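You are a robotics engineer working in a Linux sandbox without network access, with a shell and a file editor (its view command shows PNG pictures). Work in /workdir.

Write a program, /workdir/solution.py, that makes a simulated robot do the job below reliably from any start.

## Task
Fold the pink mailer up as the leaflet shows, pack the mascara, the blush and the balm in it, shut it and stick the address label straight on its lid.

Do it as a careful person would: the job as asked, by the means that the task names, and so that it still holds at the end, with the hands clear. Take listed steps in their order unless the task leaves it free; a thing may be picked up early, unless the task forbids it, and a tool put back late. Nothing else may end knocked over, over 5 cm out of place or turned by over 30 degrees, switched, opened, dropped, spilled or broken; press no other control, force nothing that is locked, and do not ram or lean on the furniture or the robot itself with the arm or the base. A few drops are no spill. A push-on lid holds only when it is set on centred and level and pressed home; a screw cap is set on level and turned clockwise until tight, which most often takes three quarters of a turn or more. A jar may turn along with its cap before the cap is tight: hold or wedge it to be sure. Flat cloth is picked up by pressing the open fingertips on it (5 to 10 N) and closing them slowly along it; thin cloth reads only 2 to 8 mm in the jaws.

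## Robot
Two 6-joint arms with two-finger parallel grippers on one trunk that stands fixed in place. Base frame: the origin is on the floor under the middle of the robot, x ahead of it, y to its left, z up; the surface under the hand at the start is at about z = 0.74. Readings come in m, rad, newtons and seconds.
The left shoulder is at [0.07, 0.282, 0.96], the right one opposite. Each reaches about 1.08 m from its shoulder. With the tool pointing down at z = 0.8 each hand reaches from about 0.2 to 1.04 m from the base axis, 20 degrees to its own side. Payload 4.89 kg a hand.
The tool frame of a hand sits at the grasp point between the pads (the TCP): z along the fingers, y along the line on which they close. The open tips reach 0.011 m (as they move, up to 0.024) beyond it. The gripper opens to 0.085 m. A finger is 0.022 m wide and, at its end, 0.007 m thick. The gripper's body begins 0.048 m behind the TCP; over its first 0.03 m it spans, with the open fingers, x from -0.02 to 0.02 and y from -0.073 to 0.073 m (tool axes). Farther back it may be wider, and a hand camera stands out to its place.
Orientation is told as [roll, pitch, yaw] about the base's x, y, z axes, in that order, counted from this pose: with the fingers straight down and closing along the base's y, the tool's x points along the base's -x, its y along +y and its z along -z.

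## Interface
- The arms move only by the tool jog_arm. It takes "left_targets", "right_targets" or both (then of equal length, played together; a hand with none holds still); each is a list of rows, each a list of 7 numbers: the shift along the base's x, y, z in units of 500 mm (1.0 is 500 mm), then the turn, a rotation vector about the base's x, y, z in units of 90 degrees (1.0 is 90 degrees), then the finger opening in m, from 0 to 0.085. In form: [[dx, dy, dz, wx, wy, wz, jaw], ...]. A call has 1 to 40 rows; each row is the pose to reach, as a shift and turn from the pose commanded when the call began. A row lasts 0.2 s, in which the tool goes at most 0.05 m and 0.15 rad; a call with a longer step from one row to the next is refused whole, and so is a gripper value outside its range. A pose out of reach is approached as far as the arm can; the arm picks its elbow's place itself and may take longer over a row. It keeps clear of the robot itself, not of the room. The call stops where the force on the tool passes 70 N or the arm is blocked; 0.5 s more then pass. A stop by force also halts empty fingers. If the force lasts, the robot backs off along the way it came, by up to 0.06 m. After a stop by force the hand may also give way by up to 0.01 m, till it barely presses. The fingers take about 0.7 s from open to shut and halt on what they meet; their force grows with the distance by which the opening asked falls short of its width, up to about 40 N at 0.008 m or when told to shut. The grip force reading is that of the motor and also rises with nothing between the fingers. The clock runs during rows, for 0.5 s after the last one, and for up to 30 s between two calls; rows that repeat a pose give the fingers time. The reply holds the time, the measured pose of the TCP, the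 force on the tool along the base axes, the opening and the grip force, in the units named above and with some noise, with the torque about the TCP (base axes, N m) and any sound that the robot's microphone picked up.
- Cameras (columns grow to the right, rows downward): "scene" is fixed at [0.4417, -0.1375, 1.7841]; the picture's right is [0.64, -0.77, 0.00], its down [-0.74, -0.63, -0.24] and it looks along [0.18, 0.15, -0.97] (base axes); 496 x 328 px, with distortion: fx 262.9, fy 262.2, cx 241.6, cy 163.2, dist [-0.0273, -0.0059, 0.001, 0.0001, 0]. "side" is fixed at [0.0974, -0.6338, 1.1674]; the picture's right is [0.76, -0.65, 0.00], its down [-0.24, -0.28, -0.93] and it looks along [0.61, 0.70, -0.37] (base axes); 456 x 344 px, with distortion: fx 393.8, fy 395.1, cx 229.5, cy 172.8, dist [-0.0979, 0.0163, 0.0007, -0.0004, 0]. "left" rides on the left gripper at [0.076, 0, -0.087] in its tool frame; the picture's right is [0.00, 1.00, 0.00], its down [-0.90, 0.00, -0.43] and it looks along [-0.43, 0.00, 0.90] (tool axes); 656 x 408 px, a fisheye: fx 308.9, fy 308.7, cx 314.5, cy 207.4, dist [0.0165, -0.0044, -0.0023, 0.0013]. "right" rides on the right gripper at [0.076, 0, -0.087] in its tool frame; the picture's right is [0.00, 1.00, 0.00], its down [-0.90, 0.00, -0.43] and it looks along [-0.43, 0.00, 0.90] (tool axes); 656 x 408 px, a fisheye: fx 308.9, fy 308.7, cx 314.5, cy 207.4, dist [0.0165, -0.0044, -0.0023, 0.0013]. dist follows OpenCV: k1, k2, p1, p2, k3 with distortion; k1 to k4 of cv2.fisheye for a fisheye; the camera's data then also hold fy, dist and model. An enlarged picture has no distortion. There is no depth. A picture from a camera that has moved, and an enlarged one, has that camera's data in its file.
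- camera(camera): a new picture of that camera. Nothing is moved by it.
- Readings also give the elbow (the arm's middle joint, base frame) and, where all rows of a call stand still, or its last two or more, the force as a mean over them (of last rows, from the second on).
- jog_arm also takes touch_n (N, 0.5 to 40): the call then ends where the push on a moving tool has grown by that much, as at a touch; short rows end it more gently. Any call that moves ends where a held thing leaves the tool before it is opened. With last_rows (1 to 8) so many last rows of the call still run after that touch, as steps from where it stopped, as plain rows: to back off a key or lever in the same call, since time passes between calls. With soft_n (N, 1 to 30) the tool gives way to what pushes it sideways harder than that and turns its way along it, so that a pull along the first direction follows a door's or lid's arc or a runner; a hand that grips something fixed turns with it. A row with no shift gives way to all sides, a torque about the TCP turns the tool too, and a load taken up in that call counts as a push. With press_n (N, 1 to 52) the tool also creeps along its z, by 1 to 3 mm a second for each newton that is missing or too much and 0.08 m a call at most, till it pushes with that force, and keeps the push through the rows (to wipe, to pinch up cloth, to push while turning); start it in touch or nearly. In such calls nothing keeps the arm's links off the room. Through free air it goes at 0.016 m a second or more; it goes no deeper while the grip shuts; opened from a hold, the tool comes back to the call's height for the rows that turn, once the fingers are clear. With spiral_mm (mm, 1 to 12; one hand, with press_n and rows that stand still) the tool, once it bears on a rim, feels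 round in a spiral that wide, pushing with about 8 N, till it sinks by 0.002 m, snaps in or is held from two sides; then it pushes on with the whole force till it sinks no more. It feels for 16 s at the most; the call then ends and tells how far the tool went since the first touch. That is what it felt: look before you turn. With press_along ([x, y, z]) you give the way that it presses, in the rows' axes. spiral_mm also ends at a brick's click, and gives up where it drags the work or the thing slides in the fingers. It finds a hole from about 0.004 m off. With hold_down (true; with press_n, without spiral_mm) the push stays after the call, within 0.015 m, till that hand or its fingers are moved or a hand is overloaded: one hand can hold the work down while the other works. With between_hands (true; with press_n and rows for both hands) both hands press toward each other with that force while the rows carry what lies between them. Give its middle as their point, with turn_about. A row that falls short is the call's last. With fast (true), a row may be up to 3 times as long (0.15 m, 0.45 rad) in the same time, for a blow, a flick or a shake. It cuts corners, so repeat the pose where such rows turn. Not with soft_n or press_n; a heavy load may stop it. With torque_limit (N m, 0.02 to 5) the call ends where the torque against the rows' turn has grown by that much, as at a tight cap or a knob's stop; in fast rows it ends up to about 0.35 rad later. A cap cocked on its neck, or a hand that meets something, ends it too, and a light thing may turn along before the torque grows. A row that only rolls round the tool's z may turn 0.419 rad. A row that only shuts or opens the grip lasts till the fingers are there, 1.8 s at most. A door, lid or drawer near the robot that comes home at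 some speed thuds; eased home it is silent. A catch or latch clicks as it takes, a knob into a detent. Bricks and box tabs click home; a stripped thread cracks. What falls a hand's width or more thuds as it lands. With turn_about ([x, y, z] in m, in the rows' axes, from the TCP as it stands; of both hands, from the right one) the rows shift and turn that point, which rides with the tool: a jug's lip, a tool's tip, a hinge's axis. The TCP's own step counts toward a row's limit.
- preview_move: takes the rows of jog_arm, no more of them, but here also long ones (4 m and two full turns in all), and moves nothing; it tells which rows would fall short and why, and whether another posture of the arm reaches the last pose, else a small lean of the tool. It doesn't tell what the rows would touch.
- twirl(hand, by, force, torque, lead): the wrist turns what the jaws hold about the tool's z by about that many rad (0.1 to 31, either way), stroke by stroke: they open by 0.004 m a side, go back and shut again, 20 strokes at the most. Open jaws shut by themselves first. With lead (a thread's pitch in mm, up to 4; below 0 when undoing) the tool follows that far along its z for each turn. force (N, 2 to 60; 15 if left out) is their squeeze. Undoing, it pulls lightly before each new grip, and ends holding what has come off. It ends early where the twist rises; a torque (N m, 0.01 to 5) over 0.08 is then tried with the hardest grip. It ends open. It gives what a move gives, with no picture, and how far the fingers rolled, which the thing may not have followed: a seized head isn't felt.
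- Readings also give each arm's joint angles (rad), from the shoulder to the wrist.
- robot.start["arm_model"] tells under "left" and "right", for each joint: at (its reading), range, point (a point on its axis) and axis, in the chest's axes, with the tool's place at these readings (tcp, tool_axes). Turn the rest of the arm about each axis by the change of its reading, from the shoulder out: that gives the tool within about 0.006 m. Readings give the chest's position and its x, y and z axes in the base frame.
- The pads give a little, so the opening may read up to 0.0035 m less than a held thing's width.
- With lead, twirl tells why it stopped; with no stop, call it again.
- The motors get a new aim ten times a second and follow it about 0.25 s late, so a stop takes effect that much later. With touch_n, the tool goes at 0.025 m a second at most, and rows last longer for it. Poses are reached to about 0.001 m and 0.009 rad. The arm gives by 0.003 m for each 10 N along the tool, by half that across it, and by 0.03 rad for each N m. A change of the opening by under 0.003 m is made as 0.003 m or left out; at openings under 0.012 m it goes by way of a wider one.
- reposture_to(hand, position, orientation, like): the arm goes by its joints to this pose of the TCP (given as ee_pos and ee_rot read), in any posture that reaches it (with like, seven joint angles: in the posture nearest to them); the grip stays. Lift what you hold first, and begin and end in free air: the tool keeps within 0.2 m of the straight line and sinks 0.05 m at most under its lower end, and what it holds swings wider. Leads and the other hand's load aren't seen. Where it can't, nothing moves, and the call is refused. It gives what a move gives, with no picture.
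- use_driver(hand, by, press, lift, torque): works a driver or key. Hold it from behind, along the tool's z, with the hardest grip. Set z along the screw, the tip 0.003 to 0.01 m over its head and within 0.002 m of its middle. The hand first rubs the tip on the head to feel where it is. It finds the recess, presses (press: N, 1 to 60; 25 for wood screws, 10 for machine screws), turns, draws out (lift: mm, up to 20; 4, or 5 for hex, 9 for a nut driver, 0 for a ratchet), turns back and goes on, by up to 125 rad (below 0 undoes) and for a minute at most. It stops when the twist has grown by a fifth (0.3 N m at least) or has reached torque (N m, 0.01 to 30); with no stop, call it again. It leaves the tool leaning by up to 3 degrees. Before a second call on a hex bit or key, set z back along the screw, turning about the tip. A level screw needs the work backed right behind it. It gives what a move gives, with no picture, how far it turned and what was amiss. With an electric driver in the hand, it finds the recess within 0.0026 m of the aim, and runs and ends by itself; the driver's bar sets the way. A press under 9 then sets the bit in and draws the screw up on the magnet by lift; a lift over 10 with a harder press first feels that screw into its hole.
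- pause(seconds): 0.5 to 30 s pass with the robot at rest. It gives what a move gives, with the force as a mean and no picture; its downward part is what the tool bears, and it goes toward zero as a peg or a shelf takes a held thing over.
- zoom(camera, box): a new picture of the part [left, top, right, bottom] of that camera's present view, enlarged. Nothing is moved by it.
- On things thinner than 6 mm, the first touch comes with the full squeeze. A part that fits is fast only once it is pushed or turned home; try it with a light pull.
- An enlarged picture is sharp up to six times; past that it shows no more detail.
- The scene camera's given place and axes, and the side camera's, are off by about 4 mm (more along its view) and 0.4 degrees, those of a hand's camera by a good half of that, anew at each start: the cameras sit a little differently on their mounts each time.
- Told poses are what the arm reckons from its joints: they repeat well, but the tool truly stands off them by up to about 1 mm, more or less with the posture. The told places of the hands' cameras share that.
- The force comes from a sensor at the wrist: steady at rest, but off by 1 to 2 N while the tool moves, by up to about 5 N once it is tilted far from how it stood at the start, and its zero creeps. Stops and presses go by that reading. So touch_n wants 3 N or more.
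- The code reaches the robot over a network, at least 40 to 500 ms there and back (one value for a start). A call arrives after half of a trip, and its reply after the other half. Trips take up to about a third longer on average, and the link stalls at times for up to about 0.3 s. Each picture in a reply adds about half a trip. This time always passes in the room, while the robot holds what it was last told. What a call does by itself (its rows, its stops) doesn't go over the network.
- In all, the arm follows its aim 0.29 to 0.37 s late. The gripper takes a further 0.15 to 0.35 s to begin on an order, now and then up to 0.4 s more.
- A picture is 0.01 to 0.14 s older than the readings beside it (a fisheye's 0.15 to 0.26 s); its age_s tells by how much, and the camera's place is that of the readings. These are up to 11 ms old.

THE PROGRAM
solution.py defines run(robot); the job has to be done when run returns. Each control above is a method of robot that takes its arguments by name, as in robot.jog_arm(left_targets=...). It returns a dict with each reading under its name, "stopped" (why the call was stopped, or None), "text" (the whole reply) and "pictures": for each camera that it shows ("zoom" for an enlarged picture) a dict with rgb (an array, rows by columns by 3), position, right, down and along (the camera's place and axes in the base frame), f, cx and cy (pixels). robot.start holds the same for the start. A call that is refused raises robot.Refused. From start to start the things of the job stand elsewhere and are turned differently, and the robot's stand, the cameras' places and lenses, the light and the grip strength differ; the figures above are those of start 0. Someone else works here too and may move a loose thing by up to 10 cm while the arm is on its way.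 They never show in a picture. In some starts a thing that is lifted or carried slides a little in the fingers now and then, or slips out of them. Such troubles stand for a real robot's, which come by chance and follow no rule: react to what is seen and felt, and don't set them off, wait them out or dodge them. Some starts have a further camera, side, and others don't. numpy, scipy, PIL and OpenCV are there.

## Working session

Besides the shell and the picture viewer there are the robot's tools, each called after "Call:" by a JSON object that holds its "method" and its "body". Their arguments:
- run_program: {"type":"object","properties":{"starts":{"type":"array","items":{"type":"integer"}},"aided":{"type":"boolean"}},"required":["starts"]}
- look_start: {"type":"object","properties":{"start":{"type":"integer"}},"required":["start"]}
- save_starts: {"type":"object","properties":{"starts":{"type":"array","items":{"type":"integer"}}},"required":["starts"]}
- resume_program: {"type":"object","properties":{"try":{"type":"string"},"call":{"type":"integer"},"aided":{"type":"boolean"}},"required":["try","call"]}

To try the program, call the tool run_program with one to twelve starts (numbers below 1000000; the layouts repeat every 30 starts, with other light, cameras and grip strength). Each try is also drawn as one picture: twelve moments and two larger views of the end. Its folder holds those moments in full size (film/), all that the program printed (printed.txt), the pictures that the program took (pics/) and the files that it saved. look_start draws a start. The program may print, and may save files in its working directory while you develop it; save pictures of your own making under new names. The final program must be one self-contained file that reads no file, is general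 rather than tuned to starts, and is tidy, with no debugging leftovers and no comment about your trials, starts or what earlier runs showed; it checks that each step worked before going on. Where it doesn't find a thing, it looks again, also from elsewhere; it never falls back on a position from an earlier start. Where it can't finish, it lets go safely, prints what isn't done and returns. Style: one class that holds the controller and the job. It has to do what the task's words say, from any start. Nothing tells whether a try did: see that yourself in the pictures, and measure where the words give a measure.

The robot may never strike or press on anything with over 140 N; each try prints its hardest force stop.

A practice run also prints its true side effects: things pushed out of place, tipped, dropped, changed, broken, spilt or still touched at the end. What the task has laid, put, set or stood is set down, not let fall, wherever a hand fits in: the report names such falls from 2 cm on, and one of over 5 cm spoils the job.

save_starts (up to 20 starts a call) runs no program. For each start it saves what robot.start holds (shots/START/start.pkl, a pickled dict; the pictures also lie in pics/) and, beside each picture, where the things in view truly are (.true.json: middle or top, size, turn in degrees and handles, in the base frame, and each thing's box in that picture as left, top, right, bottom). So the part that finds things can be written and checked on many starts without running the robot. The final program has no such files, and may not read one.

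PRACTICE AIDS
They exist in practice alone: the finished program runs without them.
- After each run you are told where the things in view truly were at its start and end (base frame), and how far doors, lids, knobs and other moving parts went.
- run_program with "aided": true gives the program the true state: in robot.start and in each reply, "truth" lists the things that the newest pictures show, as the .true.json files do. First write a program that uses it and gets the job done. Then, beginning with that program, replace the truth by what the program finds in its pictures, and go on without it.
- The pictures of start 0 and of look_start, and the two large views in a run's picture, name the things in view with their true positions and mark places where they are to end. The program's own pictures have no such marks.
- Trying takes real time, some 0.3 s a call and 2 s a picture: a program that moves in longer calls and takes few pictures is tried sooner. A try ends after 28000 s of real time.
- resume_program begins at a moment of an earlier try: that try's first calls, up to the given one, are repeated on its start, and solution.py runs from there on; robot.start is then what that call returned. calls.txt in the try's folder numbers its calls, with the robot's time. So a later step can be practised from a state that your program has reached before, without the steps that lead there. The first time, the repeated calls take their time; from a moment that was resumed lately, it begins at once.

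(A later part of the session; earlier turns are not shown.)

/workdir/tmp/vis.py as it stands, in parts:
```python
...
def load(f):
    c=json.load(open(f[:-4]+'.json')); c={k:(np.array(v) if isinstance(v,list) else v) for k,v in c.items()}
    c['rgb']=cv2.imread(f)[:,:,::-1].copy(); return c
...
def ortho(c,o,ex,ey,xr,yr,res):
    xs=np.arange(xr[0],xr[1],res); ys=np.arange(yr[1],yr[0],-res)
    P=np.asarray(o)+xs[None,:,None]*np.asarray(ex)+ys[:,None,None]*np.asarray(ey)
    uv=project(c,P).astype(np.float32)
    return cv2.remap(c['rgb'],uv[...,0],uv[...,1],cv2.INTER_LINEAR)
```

```bash
cd /workdir && echo ------- && cat core.py && echo ------- && cat exp.py && ls runs | tail -5 && cat tmp/m.py tmp/vis.py
```

```text
-------
import numpy as np, cv2, time
from scipy.spatial.transform import Rotation as Rot
DOWN=np.diag([-1.,1.,-1.])
TIP=0.024
def unit(v):
    v=np.asarray(v,float); return v/np.linalg.norm(v)
def rot(axis,deg): return Rot.from_rotvec(unit(axis)*np.radians(deg)).as_matrix()
X,Y,Z=np.eye(3)
class Base:
    def __init__(s,robot):
        s.robot=robot; s.last=robot.start
        s.cmd={}; s.jaw={}
        for h in('left','right'):
            s.sync(h); s.jaw[h]=float(np.clip(s.last[h+'_gripper_width'],0,.085))
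            if s.jaw[h]<0.004: s.jaw[h]=0.
        s.o=np.zeros(3); s.M=np.eye(3)
    def meas(s,h):
        return np.array(s.last[h+'_ee_pos']),Rot.from_euler('xyz',s.last[h+'_ee_rot']).as_matrix()@DOWN
    def sync(s,h): s.cmd[h]=s.meas(h)
    def frame(s,x,y,yaw,z=0.74):
        s.o=np.array([x,y,z]); s.M=rot(Z,yaw)
    def pose(s,p,cam=-90,lean=(0,0),jaw=None,tip=TIP):
        """tip at p (mm, mailer frame); cam = bearing of camera side; lean=(bearing the hand leans to, deg)"""
        R=rot(Z,cam+180)@DOWN
        b=np.radians(lean[0]); R=rot([-np.sin(b),np.cos(b),0],lean[1])@R
        R=s.M@R
        return (s.o+s.M@(np.array(p)/1000.)-R[:,2]*tip,R,jaw)
    def where(s,h,tip=TIP):
        p,R=s.meas(h); return s.M.T@(p+R[:,2]*tip-s.o)*1000
    def force(s,h): return s.M.T@np.array(s.last[h+'_wrist_force'])
    def move(s,left=None,right=None,step=0.04,turn=0.13,rest=0,**kw):
        paths={h:(k if isinstance(k,list) else [k]) for h,k in(('left',left),('right',right)) if k is not None}
        n=max(len(k) for k in paths.values())
        at={h:(*s.cmd[h],s.jaw[h]) for h in paths}; rows={h:[] for h in paths}
        for i in range(n):
            leg={}
            for h,k in paths.items():
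                p,R,j=k[min(i,len(k)-1)]
                leg[h]=(p-at[h][0],Rot.from_matrix(R@at[h][1].T).as_rotvec(),at[h][2] if j is None else j)
            m=int(np.ceil(max(max(np.linalg.norm(d)/step,np.linalg.norm(w)/turn,1) for d,w,_ in leg.values())))
            for h,(d,w,j) in leg.items():
                p,R,_=at[h]
                rows[h]+=[(p+d*t/m,Rot.from_rotvec(w*t/m).as_matrix()@R,j) for t in range(1,m+1)]
                at[h]=rows[h][-1]
        for h in rows: rows[h]+=rows[h][-1:]*rest
        total=len(next(iter(rows.values())))
        for a in range(0,total,40):
            args={}
            for h in rows:
                p0,R0=s.cmd[h]
                args[h+'_targets']=[[*map(float,(p-p0)/.5),*map(float,Rot.from_matrix(R@R0.T).as_rotvec()/(np.pi/2)),float(j)] for p,R,j in rows[h][a:a+40]]
            s.last=s.robot.jog_arm(**args,**kw)
            for h in rows:
                p,R,s.jaw[h]=rows[h][a:a+40][-1]; s.cmd[h]=(p,R)
                if s.last['stopped'] or 'press_n' in kw or 'soft_n' in kw: s.sync(h)
                else:
                    off=np.linalg.norm(s.meas(h)[0]-p); free=np.linalg.norm(s.last[h+'_wrist_force'])<2.5
                    if off>0.015: print('SHORT',h,np.round((s.meas(h)[0]-p)*1000),s.last[h+'_joint angles'])
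                    if off>0.015 or (free and off>0.0016): s.sync(h)
            if s.last['stopped']: break
        return s.last['stopped']
    def shift(s,h,d,jaw=None):
        p,R=s.cmd[h]; return (p+s.M@np.array(d)/1000.,R,jaw)
    # ---- dev
    def log(s,tag='',hands=('left','right')):
        t=[f"{tag} t={s.last['t']:.0f}"]
        for h in hands: t.append(f"{h[0].upper()}{np.round(s.where(h),1).tolist()} F{np.round(s.force(h),1).tolist()} w{s.last[h+'_gripper_width']*1000:.1f}")
        if s.last['stopped']: t.append('STOP '+s.last['stopped'][:70])
        for l in s.last['text'].split('\n'):
            if 'sound' in l or 'click' in l or 'short' in l or 'heard' in l: t.append(l[:110])
        print(' '.join(t).replace(', ',','))
    def truth(s,tag='',full=False):
        T=s.last.get('truth') or []
        o=[]
        for t in T:
            n=t['name']
            if n=='pink mailer': o.append(f"M{t['centre']} {t['yaw']} tilt{t['tilt']}")
            elif 'now' in t:
                if full or abs(t['now'])>0.5: o.append(''.join(w[0] for w in n.split()[2:-1]).upper()+n.split()[-1][:4]+f"={t['now']:.0f}")
        print('   ',tag,' '.join(o))
    def look(s,cam,box=None):
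        s.last={**s.last,**(s.robot.zoom(camera=cam,box=box) if box else s.robot.camera(camera=cam))}
        return s.last['pictures']['zoom' if box else cam]
    def locate(s):
        T={t['name']:t for t in s.last['truth']}; m=T['pink mailer']; s.frame(*m['centre'][:2],m['yaw'])
    def hold(s,h,n,rest=6):
        s.move(**{h:s.shift(h,[0,0,0])},rest=rest,press_n=n,press_along=[0,0,-1],hold_down=True)
-------
def run(robot):
    s=Base(robot); s.frame(0.607,0.121,-96.2)
    P=s.pose
    s.move(left=P([-240,-80,250],jaw=0),right=P([0,0,120],jaw=0.085,tip=.011))
    s.look('right')
    for at,n,cam,ang in (([0,0],8,-90,-30),([0,0],3,-90,30),([0,93],8,-90,-30),([0,93],3,-90,30),([0,0],20,-90,-30),([0,61],8,0,30)):
        s.locate(); y0=np.degrees(np.arctan2(s.M[1,0],s.M[0,0]))
        s.move(right=[s.shift('right',[0,0,1]),P([*at,25],cam=cam,tip=.011)]); s.move(right=P([*at,5],cam=cam,tip=.011),rest=1)
        s.hold('right',n)
        p,R=s.cmd['right']; s.move(right=(p,rot(Z,ang)@R,None),turn=0.05,rest=2); s.log(f'{at} {n} {ang}',['right']); s.truth(f'{y0:.0f}')
        s.move(right=s.shift('right',[0,0,20]))
016_start0
017_start0
018_start0
019_start0
020_start0
import sys,glob,cv2,numpy as np,os
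# usage: m.py [run|last] pattern cols size
run=sys.argv[1]
if run=='last': run=sorted(glob.glob('runs/*'),key=lambda p:int(os.path.basename(p).split('_')[0]))[-1]
else: run=glob.glob(f'runs/{int(run):03d}_*')[0]
f=[]
for pat in sys.argv[2].split(','): f+=glob.glob(f'{run}/{pat}')
f=sorted(x for x in f if '/000_' not in x)
cols=int(sys.argv[3]); w=int(sys.argv[4])
if len(sys.argv)>5: f=eval('f['+sys.argv[5]+']')
ims=[]
for x in f:
    im=cv2.imread(x); k=w/im.shape[1]; im=cv2.resize(im,None,fx=k,fy=k,interpolation=cv2.INTER_AREA)[:,:w]
    if im.mean()<110: im=cv2.convertScaleAbs(im,alpha=min(1.8,115/im.mean()))
    cv2.putText(im,os.path.basename(x)[:-4],(4,16),0,.5,(0,255,255),1); ims.append(im)
h=max(i.shape[0] for i in ims)
ims=[cv2.copyMakeBorder(i,0,h-i.shape[0],0,w-i.shape[1],0) for i in ims]
while len(ims)%cols: ims.append(np.zeros_like(ims[0]))
cv2.imwrite('tmp/a.png',np.vstack([np.hstack(ims[i:i+cols]) for i in range(0,len(ims),cols)]))
print(run,len(f))
import numpy as np, cv2, json
def load(f):
    c=json.load(open(f[:-4]+'.json')); c={k:(np.array(v) if isinstance(v,list) else v) for k,v in c.items()}
    c['rgb']=cv2.imread(f)[:,:,::-1].copy(); return c
def project(c,P):
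    d=P-c['position']
    x=d@c['right'];y=d@c['down'];z=d@c['along']
    m=c.get('model'); fy=c.get('fy',c['f'])
    if m=='fisheye':
        r=np.hypot(x,y); t=np.arctan2(r,z); k=c['dist']; t2=t*t
        s=t*(1+t2*(k[0]+t2*(k[1]+t2*(k[2]+t2*k[3]))))/np.maximum(r,1e-9)
        u,v=x*s,y*s
    else:
        z=np.maximum(z,1e-3);u,v=x/z,y/z
        if m=='radial':
            k1,k2,p1,p2,k3=c['dist'];r2=np.minimum(u*u+v*v,2);g=1+r2*(k1+r2*(k2+r2*k3))
            u,v=u*g+2*p1*u*v+p2*(r2+2*u*u),v*g+p1*(r2+2*v*v)+2*p2*u*v
    return np.stack([c['f']*u+c['cx'],fy*v+c['cy']],-1)
def ortho(c,o,ex,ey,xr,yr,res):
    xs=np.arange(xr[0],xr[1],res); ys=np.arange(yr[1],yr[0],-res)
    P=np.asarray(o)+xs[None,:,None]*np.asarray(ex)+ys[:,None,None]*np.asarray(ey)
    uv=project(c,P).astype(np.float32)
    return cv2.remap(c['rgb'],uv[...,0],uv[...,1],cv2.INTER_LINEAR)
```

View /workdir/start0/pics/000_scene.png

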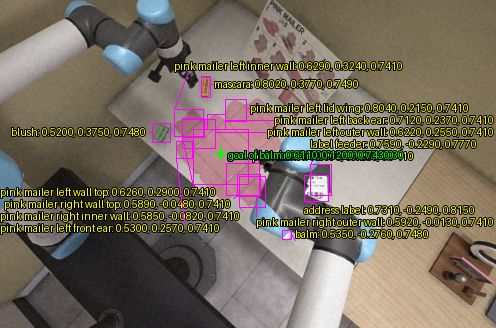

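```bash
cd /workdir && ls . tmp runs/001* runs/002* runs/002*/pics shots/0 shots/0/pics | head -120; cat shots/0/pics/000_scene.true.json | head -c 5000
```

```text
.:
core.py
exp.py
pics
runs
shots
solution.py
start0
tmp

shots/0:
pics
start.pkl

shots/0/pics:
000_left.json
000_left.png
000_left.true.json
000_right.json
000_right.png
000_right.true.json
000_scene.json
000_scene.png
000_scene.true.json
000_side.json
000_side.png
000_side.true.json

tmp:
a.png
b.png
blank.png
lib0.py
m.py
m0.png
m1.png
mont.py
vis.py
{"time_s": 0.0, "things": [{"name": "pink mailer", "centre": [0.607, 0.121, 0.741], "size": [0.206, 0.123, 0.003], "yaw": -96.0, "tilt": 0, "foot_top_z": [0.74, 0.743], "box": [193, 129, 248, 184]}, {"name": "mascara", "centre": [0.802, 0.377, 0.749], "size": [0.095, 0.032, 0.018], "yaw": -144.0, "tilt": 0, "foot_top_z": [0.74, 0.758], "box": [201, 76, 210, 97]}, {"name": "pink mailer inside", "top": [0.611, 0.12, 0.743], "size": [0.162, 0.096], "yaw": -96.0}, {"name": "blush", "centre": [0.52, 0.375, 0.748], "size": [0.066, 0.044, 0.017], "yaw": -165.0, "tilt": 0, "foot_top_z": [0.74, 0.757], "box": [152, 123, 170, 142]}, {"name": "balm", "centre": [0.535, -0.276, 0.748], "size": [0.044, 0.044, 0.016], "yaw": 145.0, "tilt": 0, "foot_top_z": [0.74, 0.756], "box": [282, 230, 291, 239]}, {"name": "address label", "centre": [0.731, -0.249, 0.815], "size": [0.091, 0.096, 0.0], "yaw": -53.0, "tilt": 0, "foot_top_z": [0.814, 0.816], "box": [304, 175, 328, 201]}, {"name": "pink mailer left inner wall", "centre": [0.629, 0.324, 0.741], "handles": [[0.632, 0.347, 0.741]], "moves": "turns", "axis": [0.99, -0.11, 0.0], "pivot": [0.626, 0.293, 0.741], "now": 0.0, "shut_open": [90.0, 0.0], "box": [174, 109, 203, 136]}, {"name": "pink mailer left wall top", "centre": [0.626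, 0.29, 0.741], "moves": "turns", "axis": [0.99, -0.11, 0.0], "pivot": [0.625, 0.286, 0.741], "now": 0.0, "shut_open": [90.0, 0.0], "box": [182, 118, 204, 137]}, {"name": "pink mailer left back ear", "centre": [0.712, 0.237, 0.741], "handles": [[0.711, 0.26, 0.741]], "moves": "turns", "axis": [0.99, -0.11, 0.0], "pivot": [0.711, 0.21, 0.741], "now": 0.0, "shut_open": [90.0, 0.0], "box": [207, 114, 225, 129]}, {"name": "pink mailer left outer wall", "centre": [0.622, 0.255, 0.741], "moves": "turns", "axis": [0.99, -0.11, 0.0], "pivot": [0.618, 0.223, 0.741], "now": 0.0, "shut_open": [90.0, 0.0], "box": [182, 119, 215, 148]}, {"name": "pink mailer right inner wall", "centre": [0.585, -0.082, 0.741], "handles": [[0.582, -0.105, 0.741]], "moves": "turns", "axis": [-0.99, 0.11, 0.0], "pivot": [0.588, -0.051, 0.741], "now": 0.0, "shut_open": [90.0, 0.0], "box": [239, 176, 265, 207]}, {"name": "pink mailer right wall top", "centre": [0.589, -0.048, 0.741], "moves": "turns", "axis": [-0.99, 0.11, 0.0], "pivot": [0.589, -0.045, 0.741], "now": 0.0, "shut_open": [90.0, 0.0], "box": [237, 174, 260, 196]}, {"name": "label feeder", "centre": [0.759, -0.229, 0.777], "size": [0.12, 0.118, 0.075], "yaw": -53.0, "tilt": 0, "foot_top_z": [0.74, 0.815], "box": [310, 164, 331, 195]}, {"name": "pink mailer left lid wing", "centre": [0.804, 0.215, 0.741], "handles": [[0.819, 0.236, 0.741]], "moves": "turns", "axis": [0.99, -0.11, 0.0], "pivot": [0.799, 0.192, 0.741], "now": 0.0, "shut_open": [90.0, 0.0], "box": [225, 99, 246, 121]}, {"name": "pink mailer right outer wall", "centre": [0.592, -0.013, 0.741], "moves": "turns", "axis": [-0.99, 0.11, 0.0], "pivot": [0.596, 0.018, 0.741], "now": 0.0, "shut_open": [90.0, 0.0], "box": [226, 163, 259, 195]}, {"name": "pink mailer left front ear", "centre":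 [0.53, 0.257, 0.741], "handles": [[0.536, 0.279, 0.741]], "moves": "turns", "axis": [0.99, -0.11, 0.0], "pivot": [0.525, 0.23, 0.741], "now": -0.0, "shut_open": [90.0, 0.0], "box": [176, 141, 192, 158]}]}ls: cannot access 'runs/001*': No such file or directory
ls: cannot access 'runs/002*': No such file or directory
ls: cannot access 'runs/002*/pics': No such file or directory
```

```bash
cd /workdir && ls runs runs/003*/ runs/003*/pics runs/004*/pics | head -80; cat tmp/mont.py
```

```text
runs:
003_start0
004_start0
005_start0
006_start0
007_start0
008_start0
009_start0
010_start0
011_start0
012_start0
013_start0
014_start0
015_start0
016_start0
017_start0
018_start0
019_start0
020_start0

runs/003_start0/:
calls.txt
film
film.png
pics
printed.txt
solution.py

runs/003_start0/pics:
000_left.json
000_left.png
000_right.json
000_right.png
000_scene.json
000_scene.png
000_side.json
000_side.png
002_left.json
002_left.png
003_zoom.json
003_zoom.png
005_left.json
005_left.png
006_zoom.json
006_zoom.png
009_left.json
009_left.png
010_zoom.json
010_zoom.png

runs/004_start0/pics:
000_left.json
000_left.png
000_right.json
000_right.png
000_scene.json
000_scene.png
000_side.json
000_side.png
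002_left.json
002_left.png
003_zoom.json
003_zoom.png
004_zoom.json
004_zoom.png
005_zoom.json
005_zoom.png
006_zoom.json
006_zoom.png
007_zoom.json
007_zoom.png
011_left.json
011_left.png
012_zoom.json
012_zoom.png
014_left.json
014_left.png
015_zoom.json
015_zoom.png
019_left.json
import cv2, numpy as np, pickle, json
for k in range(2):
    ims=[]
    for s in range(15*k,15*k+15):
        d=pickle.load(open(f'shots/{s}/start.pkl','rb'))
        im=d['pictures']['scene']['rgb'][:,:,::-1].copy()
        im=cv2.resize(im,(496,328))
        cv2.putText(im,str(s),(5,25),0,0.9,(0,255,255),2)
        ims.append(im)
    M=np.vstack([np.hstack(ims[i*3:i*3+3]) for i in range(5)])
    cv2.imwrite(f'tmp/m{k}.png',M)
for s in range(30):
    d=pickle.load(open(f'shots/{s}/start.pkl','rb'))
    T={}
    for c in d['pictures']:
        for t in json.load(open(f'shots/{s}/pics/000_{c}.true.json'))['things']: T[t['name']]=t
    print(s,{c:p['rgb'].shape[:2] for c,p in d['pictures'].items()}, d['left_ee_pos'],d['right_ee_pos'])
    for n in ['pink mailer','mascara','blush','balm','address label','label feeder']:
        t=T.get(n)
        if t: print('   ',n,t['centre'],t['size'],t['yaw'])
    print('   other',[n for n in T if n not in ['pink mailer','mascara','blush','balm','address label','label feeder'] and not n.startswith('pink mailer')])
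```

View /workdir/tmp/blank.png

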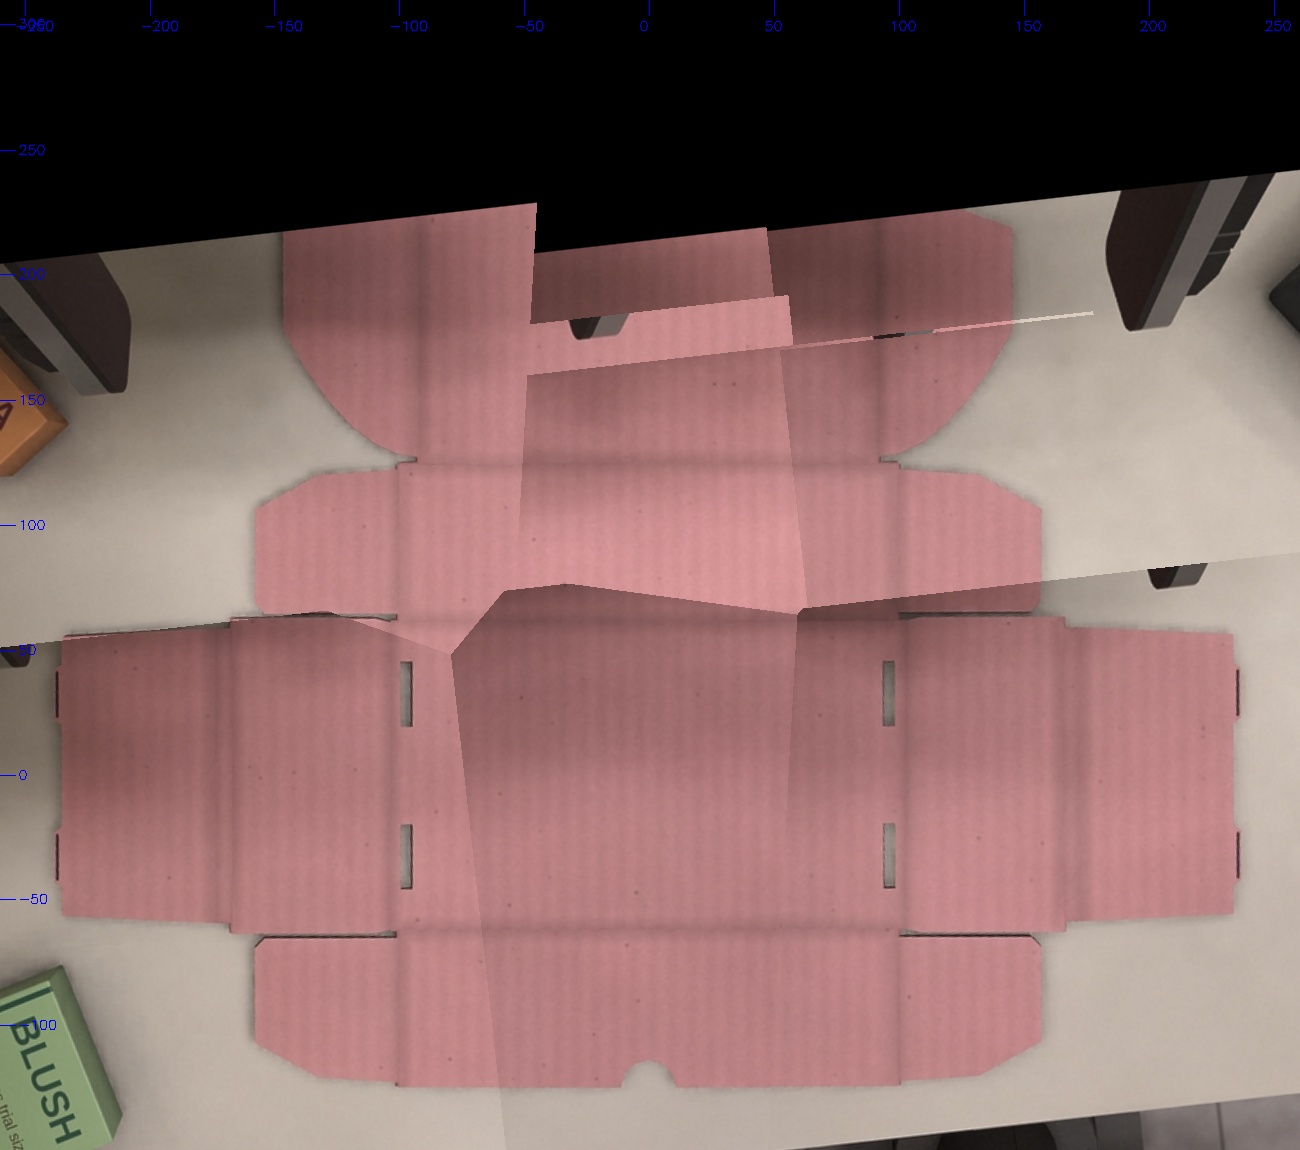

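```bash
cd /workdir && cat > tmp/lay.py <<'E'
import cv2, numpy as np, pickle, json, sys
sys.path.insert(0,'tmp'); from vis import *
ims=[]
for s in range(30):
    c=load(f'shots/{s}/pics/000_scene.png')
    im=ortho(c,[0,0,.74],np.array([0,-1.,0]),np.array([1.,0,0]),(-.7,.7),(.25,1.2),.004)[:,:,::-1].copy()
    im=cv2.convertScaleAbs(im,alpha=120/im.mean())
    T={}
    for k in ['scene','left','right','side']:
        try:
            for t in json.load(open(f'shots/{s}/pics/000_{k}.true.json'))['things']: T[t['name']]=t
        except: pass
    def px(p): return (int((-p[1]+.7)/.004),int((1.2-p[0])/.004))
    half=[(0,-124),(100,-124),(133,-120),(157,-106),(157,-64),(167,-63),(167,-58),(234,-56),(234,56),(167,58),(167,63),(157,64),(157,106),(133,120),(93,127),(120,138),(146,178),(146,219),(93,237),(87,244),(87,290),(70,301),(0,301)]
    out=half+[(-x,y) for x,y in half[::-1]]
    def poly(t,pts,col):
        a=np.radians(t['yaw']);R=np.array([[np.cos(a),-np.sin(a)],[np.sin(a),np.cos(a)]])
        cv2.polylines(im,[np.array([px(np.array(t['centre'][:2])+R@np.array(p)/1000) for p in pts])],True,col,1)
    poly(T['pink mailer'],out,(255,0,255))
    for n,col in(('mascara',(0,128,255)),('blush',(0,255,0)),('balm',(255,0,0)),('label feeder',(0,0,255)),('address label',(0,255,255))):
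        if n in T:
            a,b=np.array(T[n]['size'][:2])*500; poly(T[n],[(a,b),(a,-b),(-a,-b),(-a,b)],col)
    cv2.putText(im,f"{s} {T['pink mailer']['yaw']:.0f}",(5,20),0,.6,(0,255,255),2)
    ims.append(im)
cv2.imwrite('tmp/a.png',np.vstack([np.hstack(ims[i*5:i*5+5]) for i in range(6)]))
E
python tmp/lay.py
```

```text
(no output)
```

View /workdir/tmp/a.png

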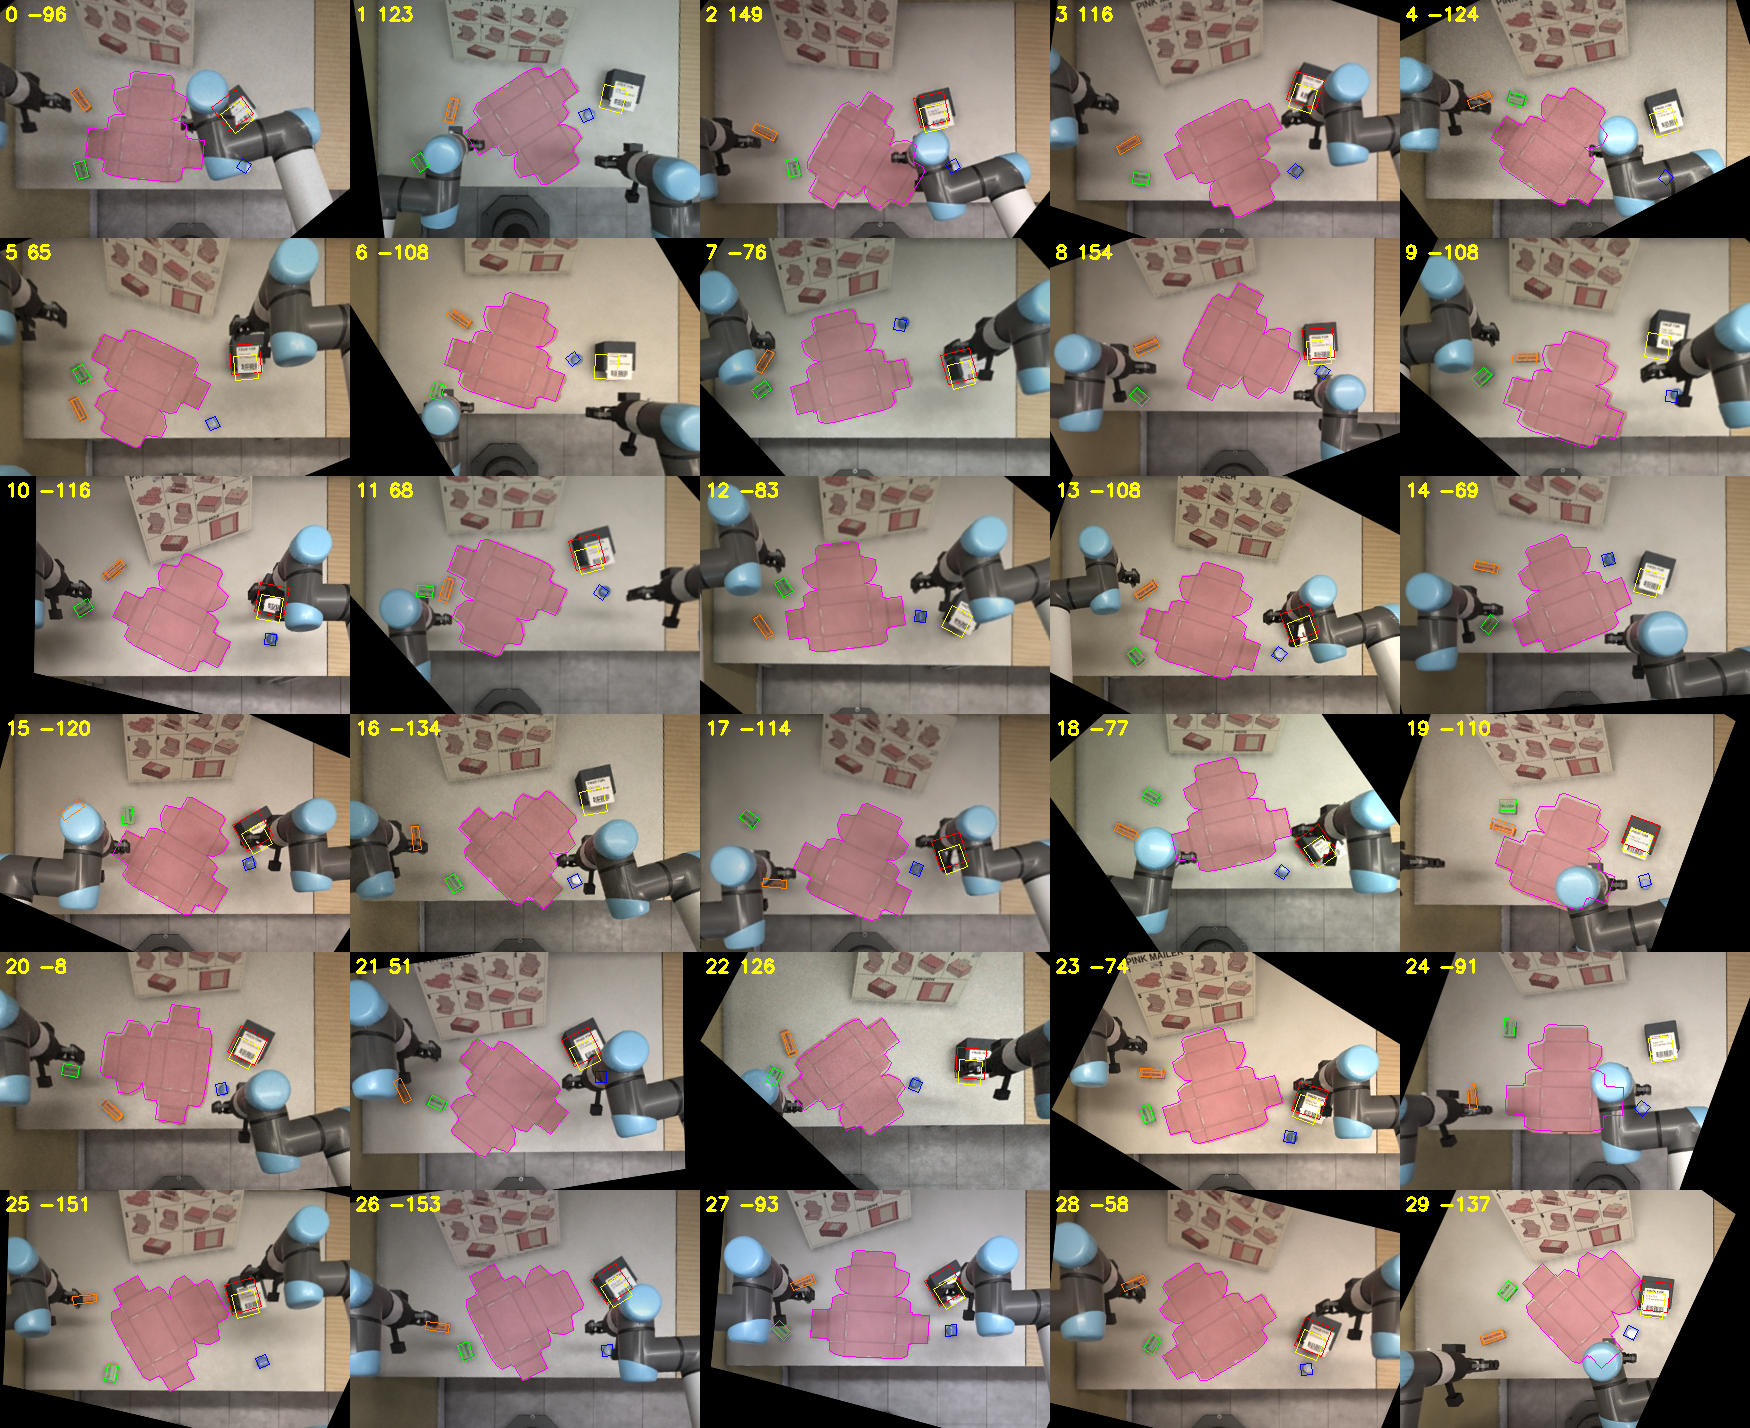

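```bash
cd /workdir && sed -n '/^def run/,$p' runs/017_start0/solution.py; cat runs/017_start0/printed.txt | cut -c1-200 | head -40; sed -n '/^def run/,$p' runs/019_start0/solution.py; python - <<'E'
import pickle,json
d=pickle.load(open('shots/0/start.pkl','rb'))
print(json.dumps(d['arm_model']['right']))
E
```

```text
def run(robot):
    s=Base(robot); s.frame(0.607,0.121,-96.2)
    P=s.pose
    s.look('right'); s.locate()
    def fw(tag):
        T={t['name']:t for t in s.last['truth']}
        f=s.force('left'); w=s.where('left')
        print(tag,np.round(w,1).tolist(),np.round(f,1).tolist(),T.get('pink mailer front wall',{}).get('now'),T['pink mailer']['tilt'],T['pink mailer']['centre'],T['pink mailer']['yaw'])
    XL=-45
    def push(a,r=50,out=0):
        a=np.radians(a); t=np.array([0,np.sin(a),np.cos(a)]); e=np.array([0,-np.cos(a),np.sin(a)])
        le=np.interp(np.degrees(a),[20,90],[22,0])
        g=np.radians(le); corner=np.array([0,np.cos(g),np.sin(g)])*5.5
        c=np.array([XL,-61.5,1.2])+e*62.5-t*1.2
        if a>np.pi/2: return P(np.array([XL,-61.5,1.2])+e*52-t*1.2-corner,cam=180,lean=(-90,le))
        return P(c-corner+9*np.array([0,np.sin(g),-np.cos(g)]),cam=180,lean=(-90,le))
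    s.move(left=P([XL,-170,20],cam=180,lean=(-90,22)))
    s.move(left=[P([XL,-140,-18],cam=180,lean=(-90,22)),push(-6)],step=0.02,rest=1); s.look('left'); fw('under')
    a0=-6
    for a in (10,20,30,45,60,75,90,105,120,135):
        s.move(left=[push(b,55) for b in np.linspace(a0,a,8)[1:]],rest=2); fw(a); a0=a
        if a>=30:
            a0=max(-5,a-65); s.move(left=[push(b,55) for b in np.linspace(a,a0,10)[1:]],rest=2); fw('   off')
    s.last=robot.pause(seconds=20); fw('later')
    s.look('side',[60,140,240,270]); s.truth()
under [-45.7, -127.6, -18.1] [-2.8, -8.0, -0.2] 0.5 0 [0.525, 0.099, 0.741] -91.0
10 [-45.4, -125.8, -1.7] [-1.2, -3.5, -3.8] 14.9 0 [0.525, 0.099, 0.741] -91.0
20 [-45.7, -123.4, 9.3] [-0.1, -2.9, -3.5] 23.6 0 [0.525, 0.099, 0.741] -91.0
30 [-45.6, -119.7, 19.6] [0.3, -3.0, -2.7] 32.7 0 [0.525, 0.099, 0.741] -91.0
   off [-45.0, -126.1, -15.9] [0.6, 0.1, 0.8] 13.5 0 [0.525, 0.099, 0.741] -91.0
45 [-45.4, -111.6, 33.9] [0.1, -5.6, -0.2] 45.5 0 [0.525, 0.1, 0.741] -91.0
   off [-45.2, -127.9, -13.7] [-1.0, -9.1, 5.8] -0.1 0 [0.525, 0.1, 0.742] -91.0
60 [-45.1, -99.3, 45.3] [-0.8, -5.4, 1.7] 60.4 0 [0.526, 0.1, 0.741] -91.0
   off [-44.8, -125.9, -15.6] [0.4, -0.0, 0.7] 28.2 0 [0.526, 0.1, 0.741] -91.0
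75 [-45.1, -85.1, 52.3] [0.4, -3.6, -0.6] 75.4 0 [0.526, 0.1, 0.741] -91.0
   off [-45.2, -124.9, 0.8] [0.5, 0.3, 1.0] 36.4 0 [0.526, 0.1, 0.741] -91.0
90 [-44.9, -69.4, 55.4] [-1.0, -3.5, 1.6] 90.8 0 [0.526, 0.1, 0.741] -91.0
   off [-45.0, -120.2, 16.2] [0.3, 0.1, 1.1] 45.0 0 [0.526, 0.1, 0.741] -91.0
105 [-44.7, -55.5, 53.1] [-1.5, -2.6, 3.0] 103.6 0 [0.526, 0.1, 0.741] -91.0
   off [-44.5, -113.2, 30.6] [0.0, 0.1, 0.8] 52.1 0 [0.526, 0.1, 0.741] -91.0
120 [-44.5, -44.5, 49.0] [1.3, -9.0, 7.7] 114.6 0 [0.526, 0.1, 0.741] -91.0
   off [-45.2, -102.1, 42.0] [0.0, 0.4, 0.4] 58.8 0 [0.526, 0.1, 0.741] -91.0
135 [-44.6, -33.5, 44.4] [-1.8, -12.3, 16.4] 123.1 0 [0.528, 0.099, 0.741] -93.0
   off [-44.3, -88.2, 49.3] [-0.4, -1.0, 1.5] 69.1 0 [0.528, 0.099, 0.741] -94.0
later [-45.0, -87.7, 49.4] [-0.4, -0.8, 0.7] 69.5 0 [0.527, 0.099, 0.741] -94.0
     M[0.527, 0.099, 0.741] -94.0 tilt0 Fwall=70
def run(robot):
    s=Base(robot); s.frame(0.607,0.121,-96.2)
    P=s.pose
    s.look('right'); s.locate(); s.move(left=s.shift('left',[0,-15,0]))
    def fw(tag):
        T={t['name']:t for t in s.last['truth']}
        f=s.force('left'); w=s.where('left')
        print(tag,np.round(w,1).tolist(),np.round(f,1).tolist(),T.get('pink mailer front wall',{}).get('now'),T['pink mailer']['tilt'],T['pink mailer']['centre'],T['pink mailer']['yaw'])
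    XL=-45
    def push(a,r=50,out=0):
        a=np.radians(a); t=np.array([0,np.sin(a),np.cos(a)]); e=np.array([0,-np.cos(a),np.sin(a)])
        le=np.interp(np.degrees(a),[20,90],[22,0])
        g=np.radians(le); corner=np.array([0,np.cos(g),np.sin(g)])*5.5
        c=np.array([XL,-61.5,1.2])+e*62.5-t*1.2
        if a>np.pi/2: return P(np.array([XL,-61.5,1.2])+e*52-t*1.2-corner,cam=180,lean=(-90,le))
        return P(c-corner+9*np.array([0,np.sin(g),-np.cos(g)]),cam=180,lean=(-90,le))
    push0=push
    def to(a0,a,**k): s.move(left=[push(b) for b in np.linspace(a0,a,8)[1:]],rest=2,**k)
    to(70,45); fw('off')
    s.move(right=s.shift('right',[10,0,25])); s.move(right=P([50,50,40],cam=90,lean=(90,20))); s.move(right=P([50,50,8],cam=90,lean=(90,20)),rest=1)
    s.move(right=s.shift('right',[0,0,0]),rest=6,press_n=25,press_along=[0,0,-1],hold_down=True)
    s.look('left'); s.locate()
    XL=-50
    def push(a):
        if a<=90: return push0(a)
        le=np.interp(a,[90,150],[0,0])
        a=np.radians(a); t=np.array([0,np.sin(a),np.cos(a)]); e=np.array([0,-np.cos(a),np.sin(a)])
        return P(np.array([XL,-61.5,1.2])+e*50-t*1.2-[0,5.5,0],cam=180)
    for a in (130,145,160,175):
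        to(60,90); to(90,a); fw(a)
        if a>150: s.look('side',[100,170,240,260])
        to(a,90); to(90,60); fw('  off')
    s.look('side',[100,170,240,260])
{"at": [0.26564, 0.31398, 0.0, 1.46154, 1.775, 1.57149, 0.26477], "range": [[-2.96706, 2.96706], [-1.65806, 1.95477], [0.0, 0.0], [0.03491, 2.86234], [-1.15192, 4.76475], [-2.96706, 2.96706], [-3.05433, 3.05433]], "point": [[0.06, -0.42, 0.0], [0.0238, -0.2868, 0.0], [0.0238, -0.2868, 0.0], [0.1848, -0.3788, 0.4042], [0.5552, -0.278, 0.3246], [0.5218, -0.1554, 0.3246], [0.6183, -0.1293, 0.2245]], "axis": [[0.0, 0.0, 1.0], [-0.2626, 0.9649, 0.0], [0.0, 0.0, 0.0], [-0.2626, 0.9649, 0.0], [0.2626, -0.9649, 0.0], [-0.9649, -0.2626, 0.0004], [-0.0002, -0.0008, -1.0]], "slides": [false, false, false, false, false, false, false], "tcp": [0.6182, -0.1294, 0.0825], "tool_axes": [[-1.0, -0.0009, 0.0002], [-0.0009, 1.0, -0.0008], [-0.0002, -0.0008, -1.0]]}
```

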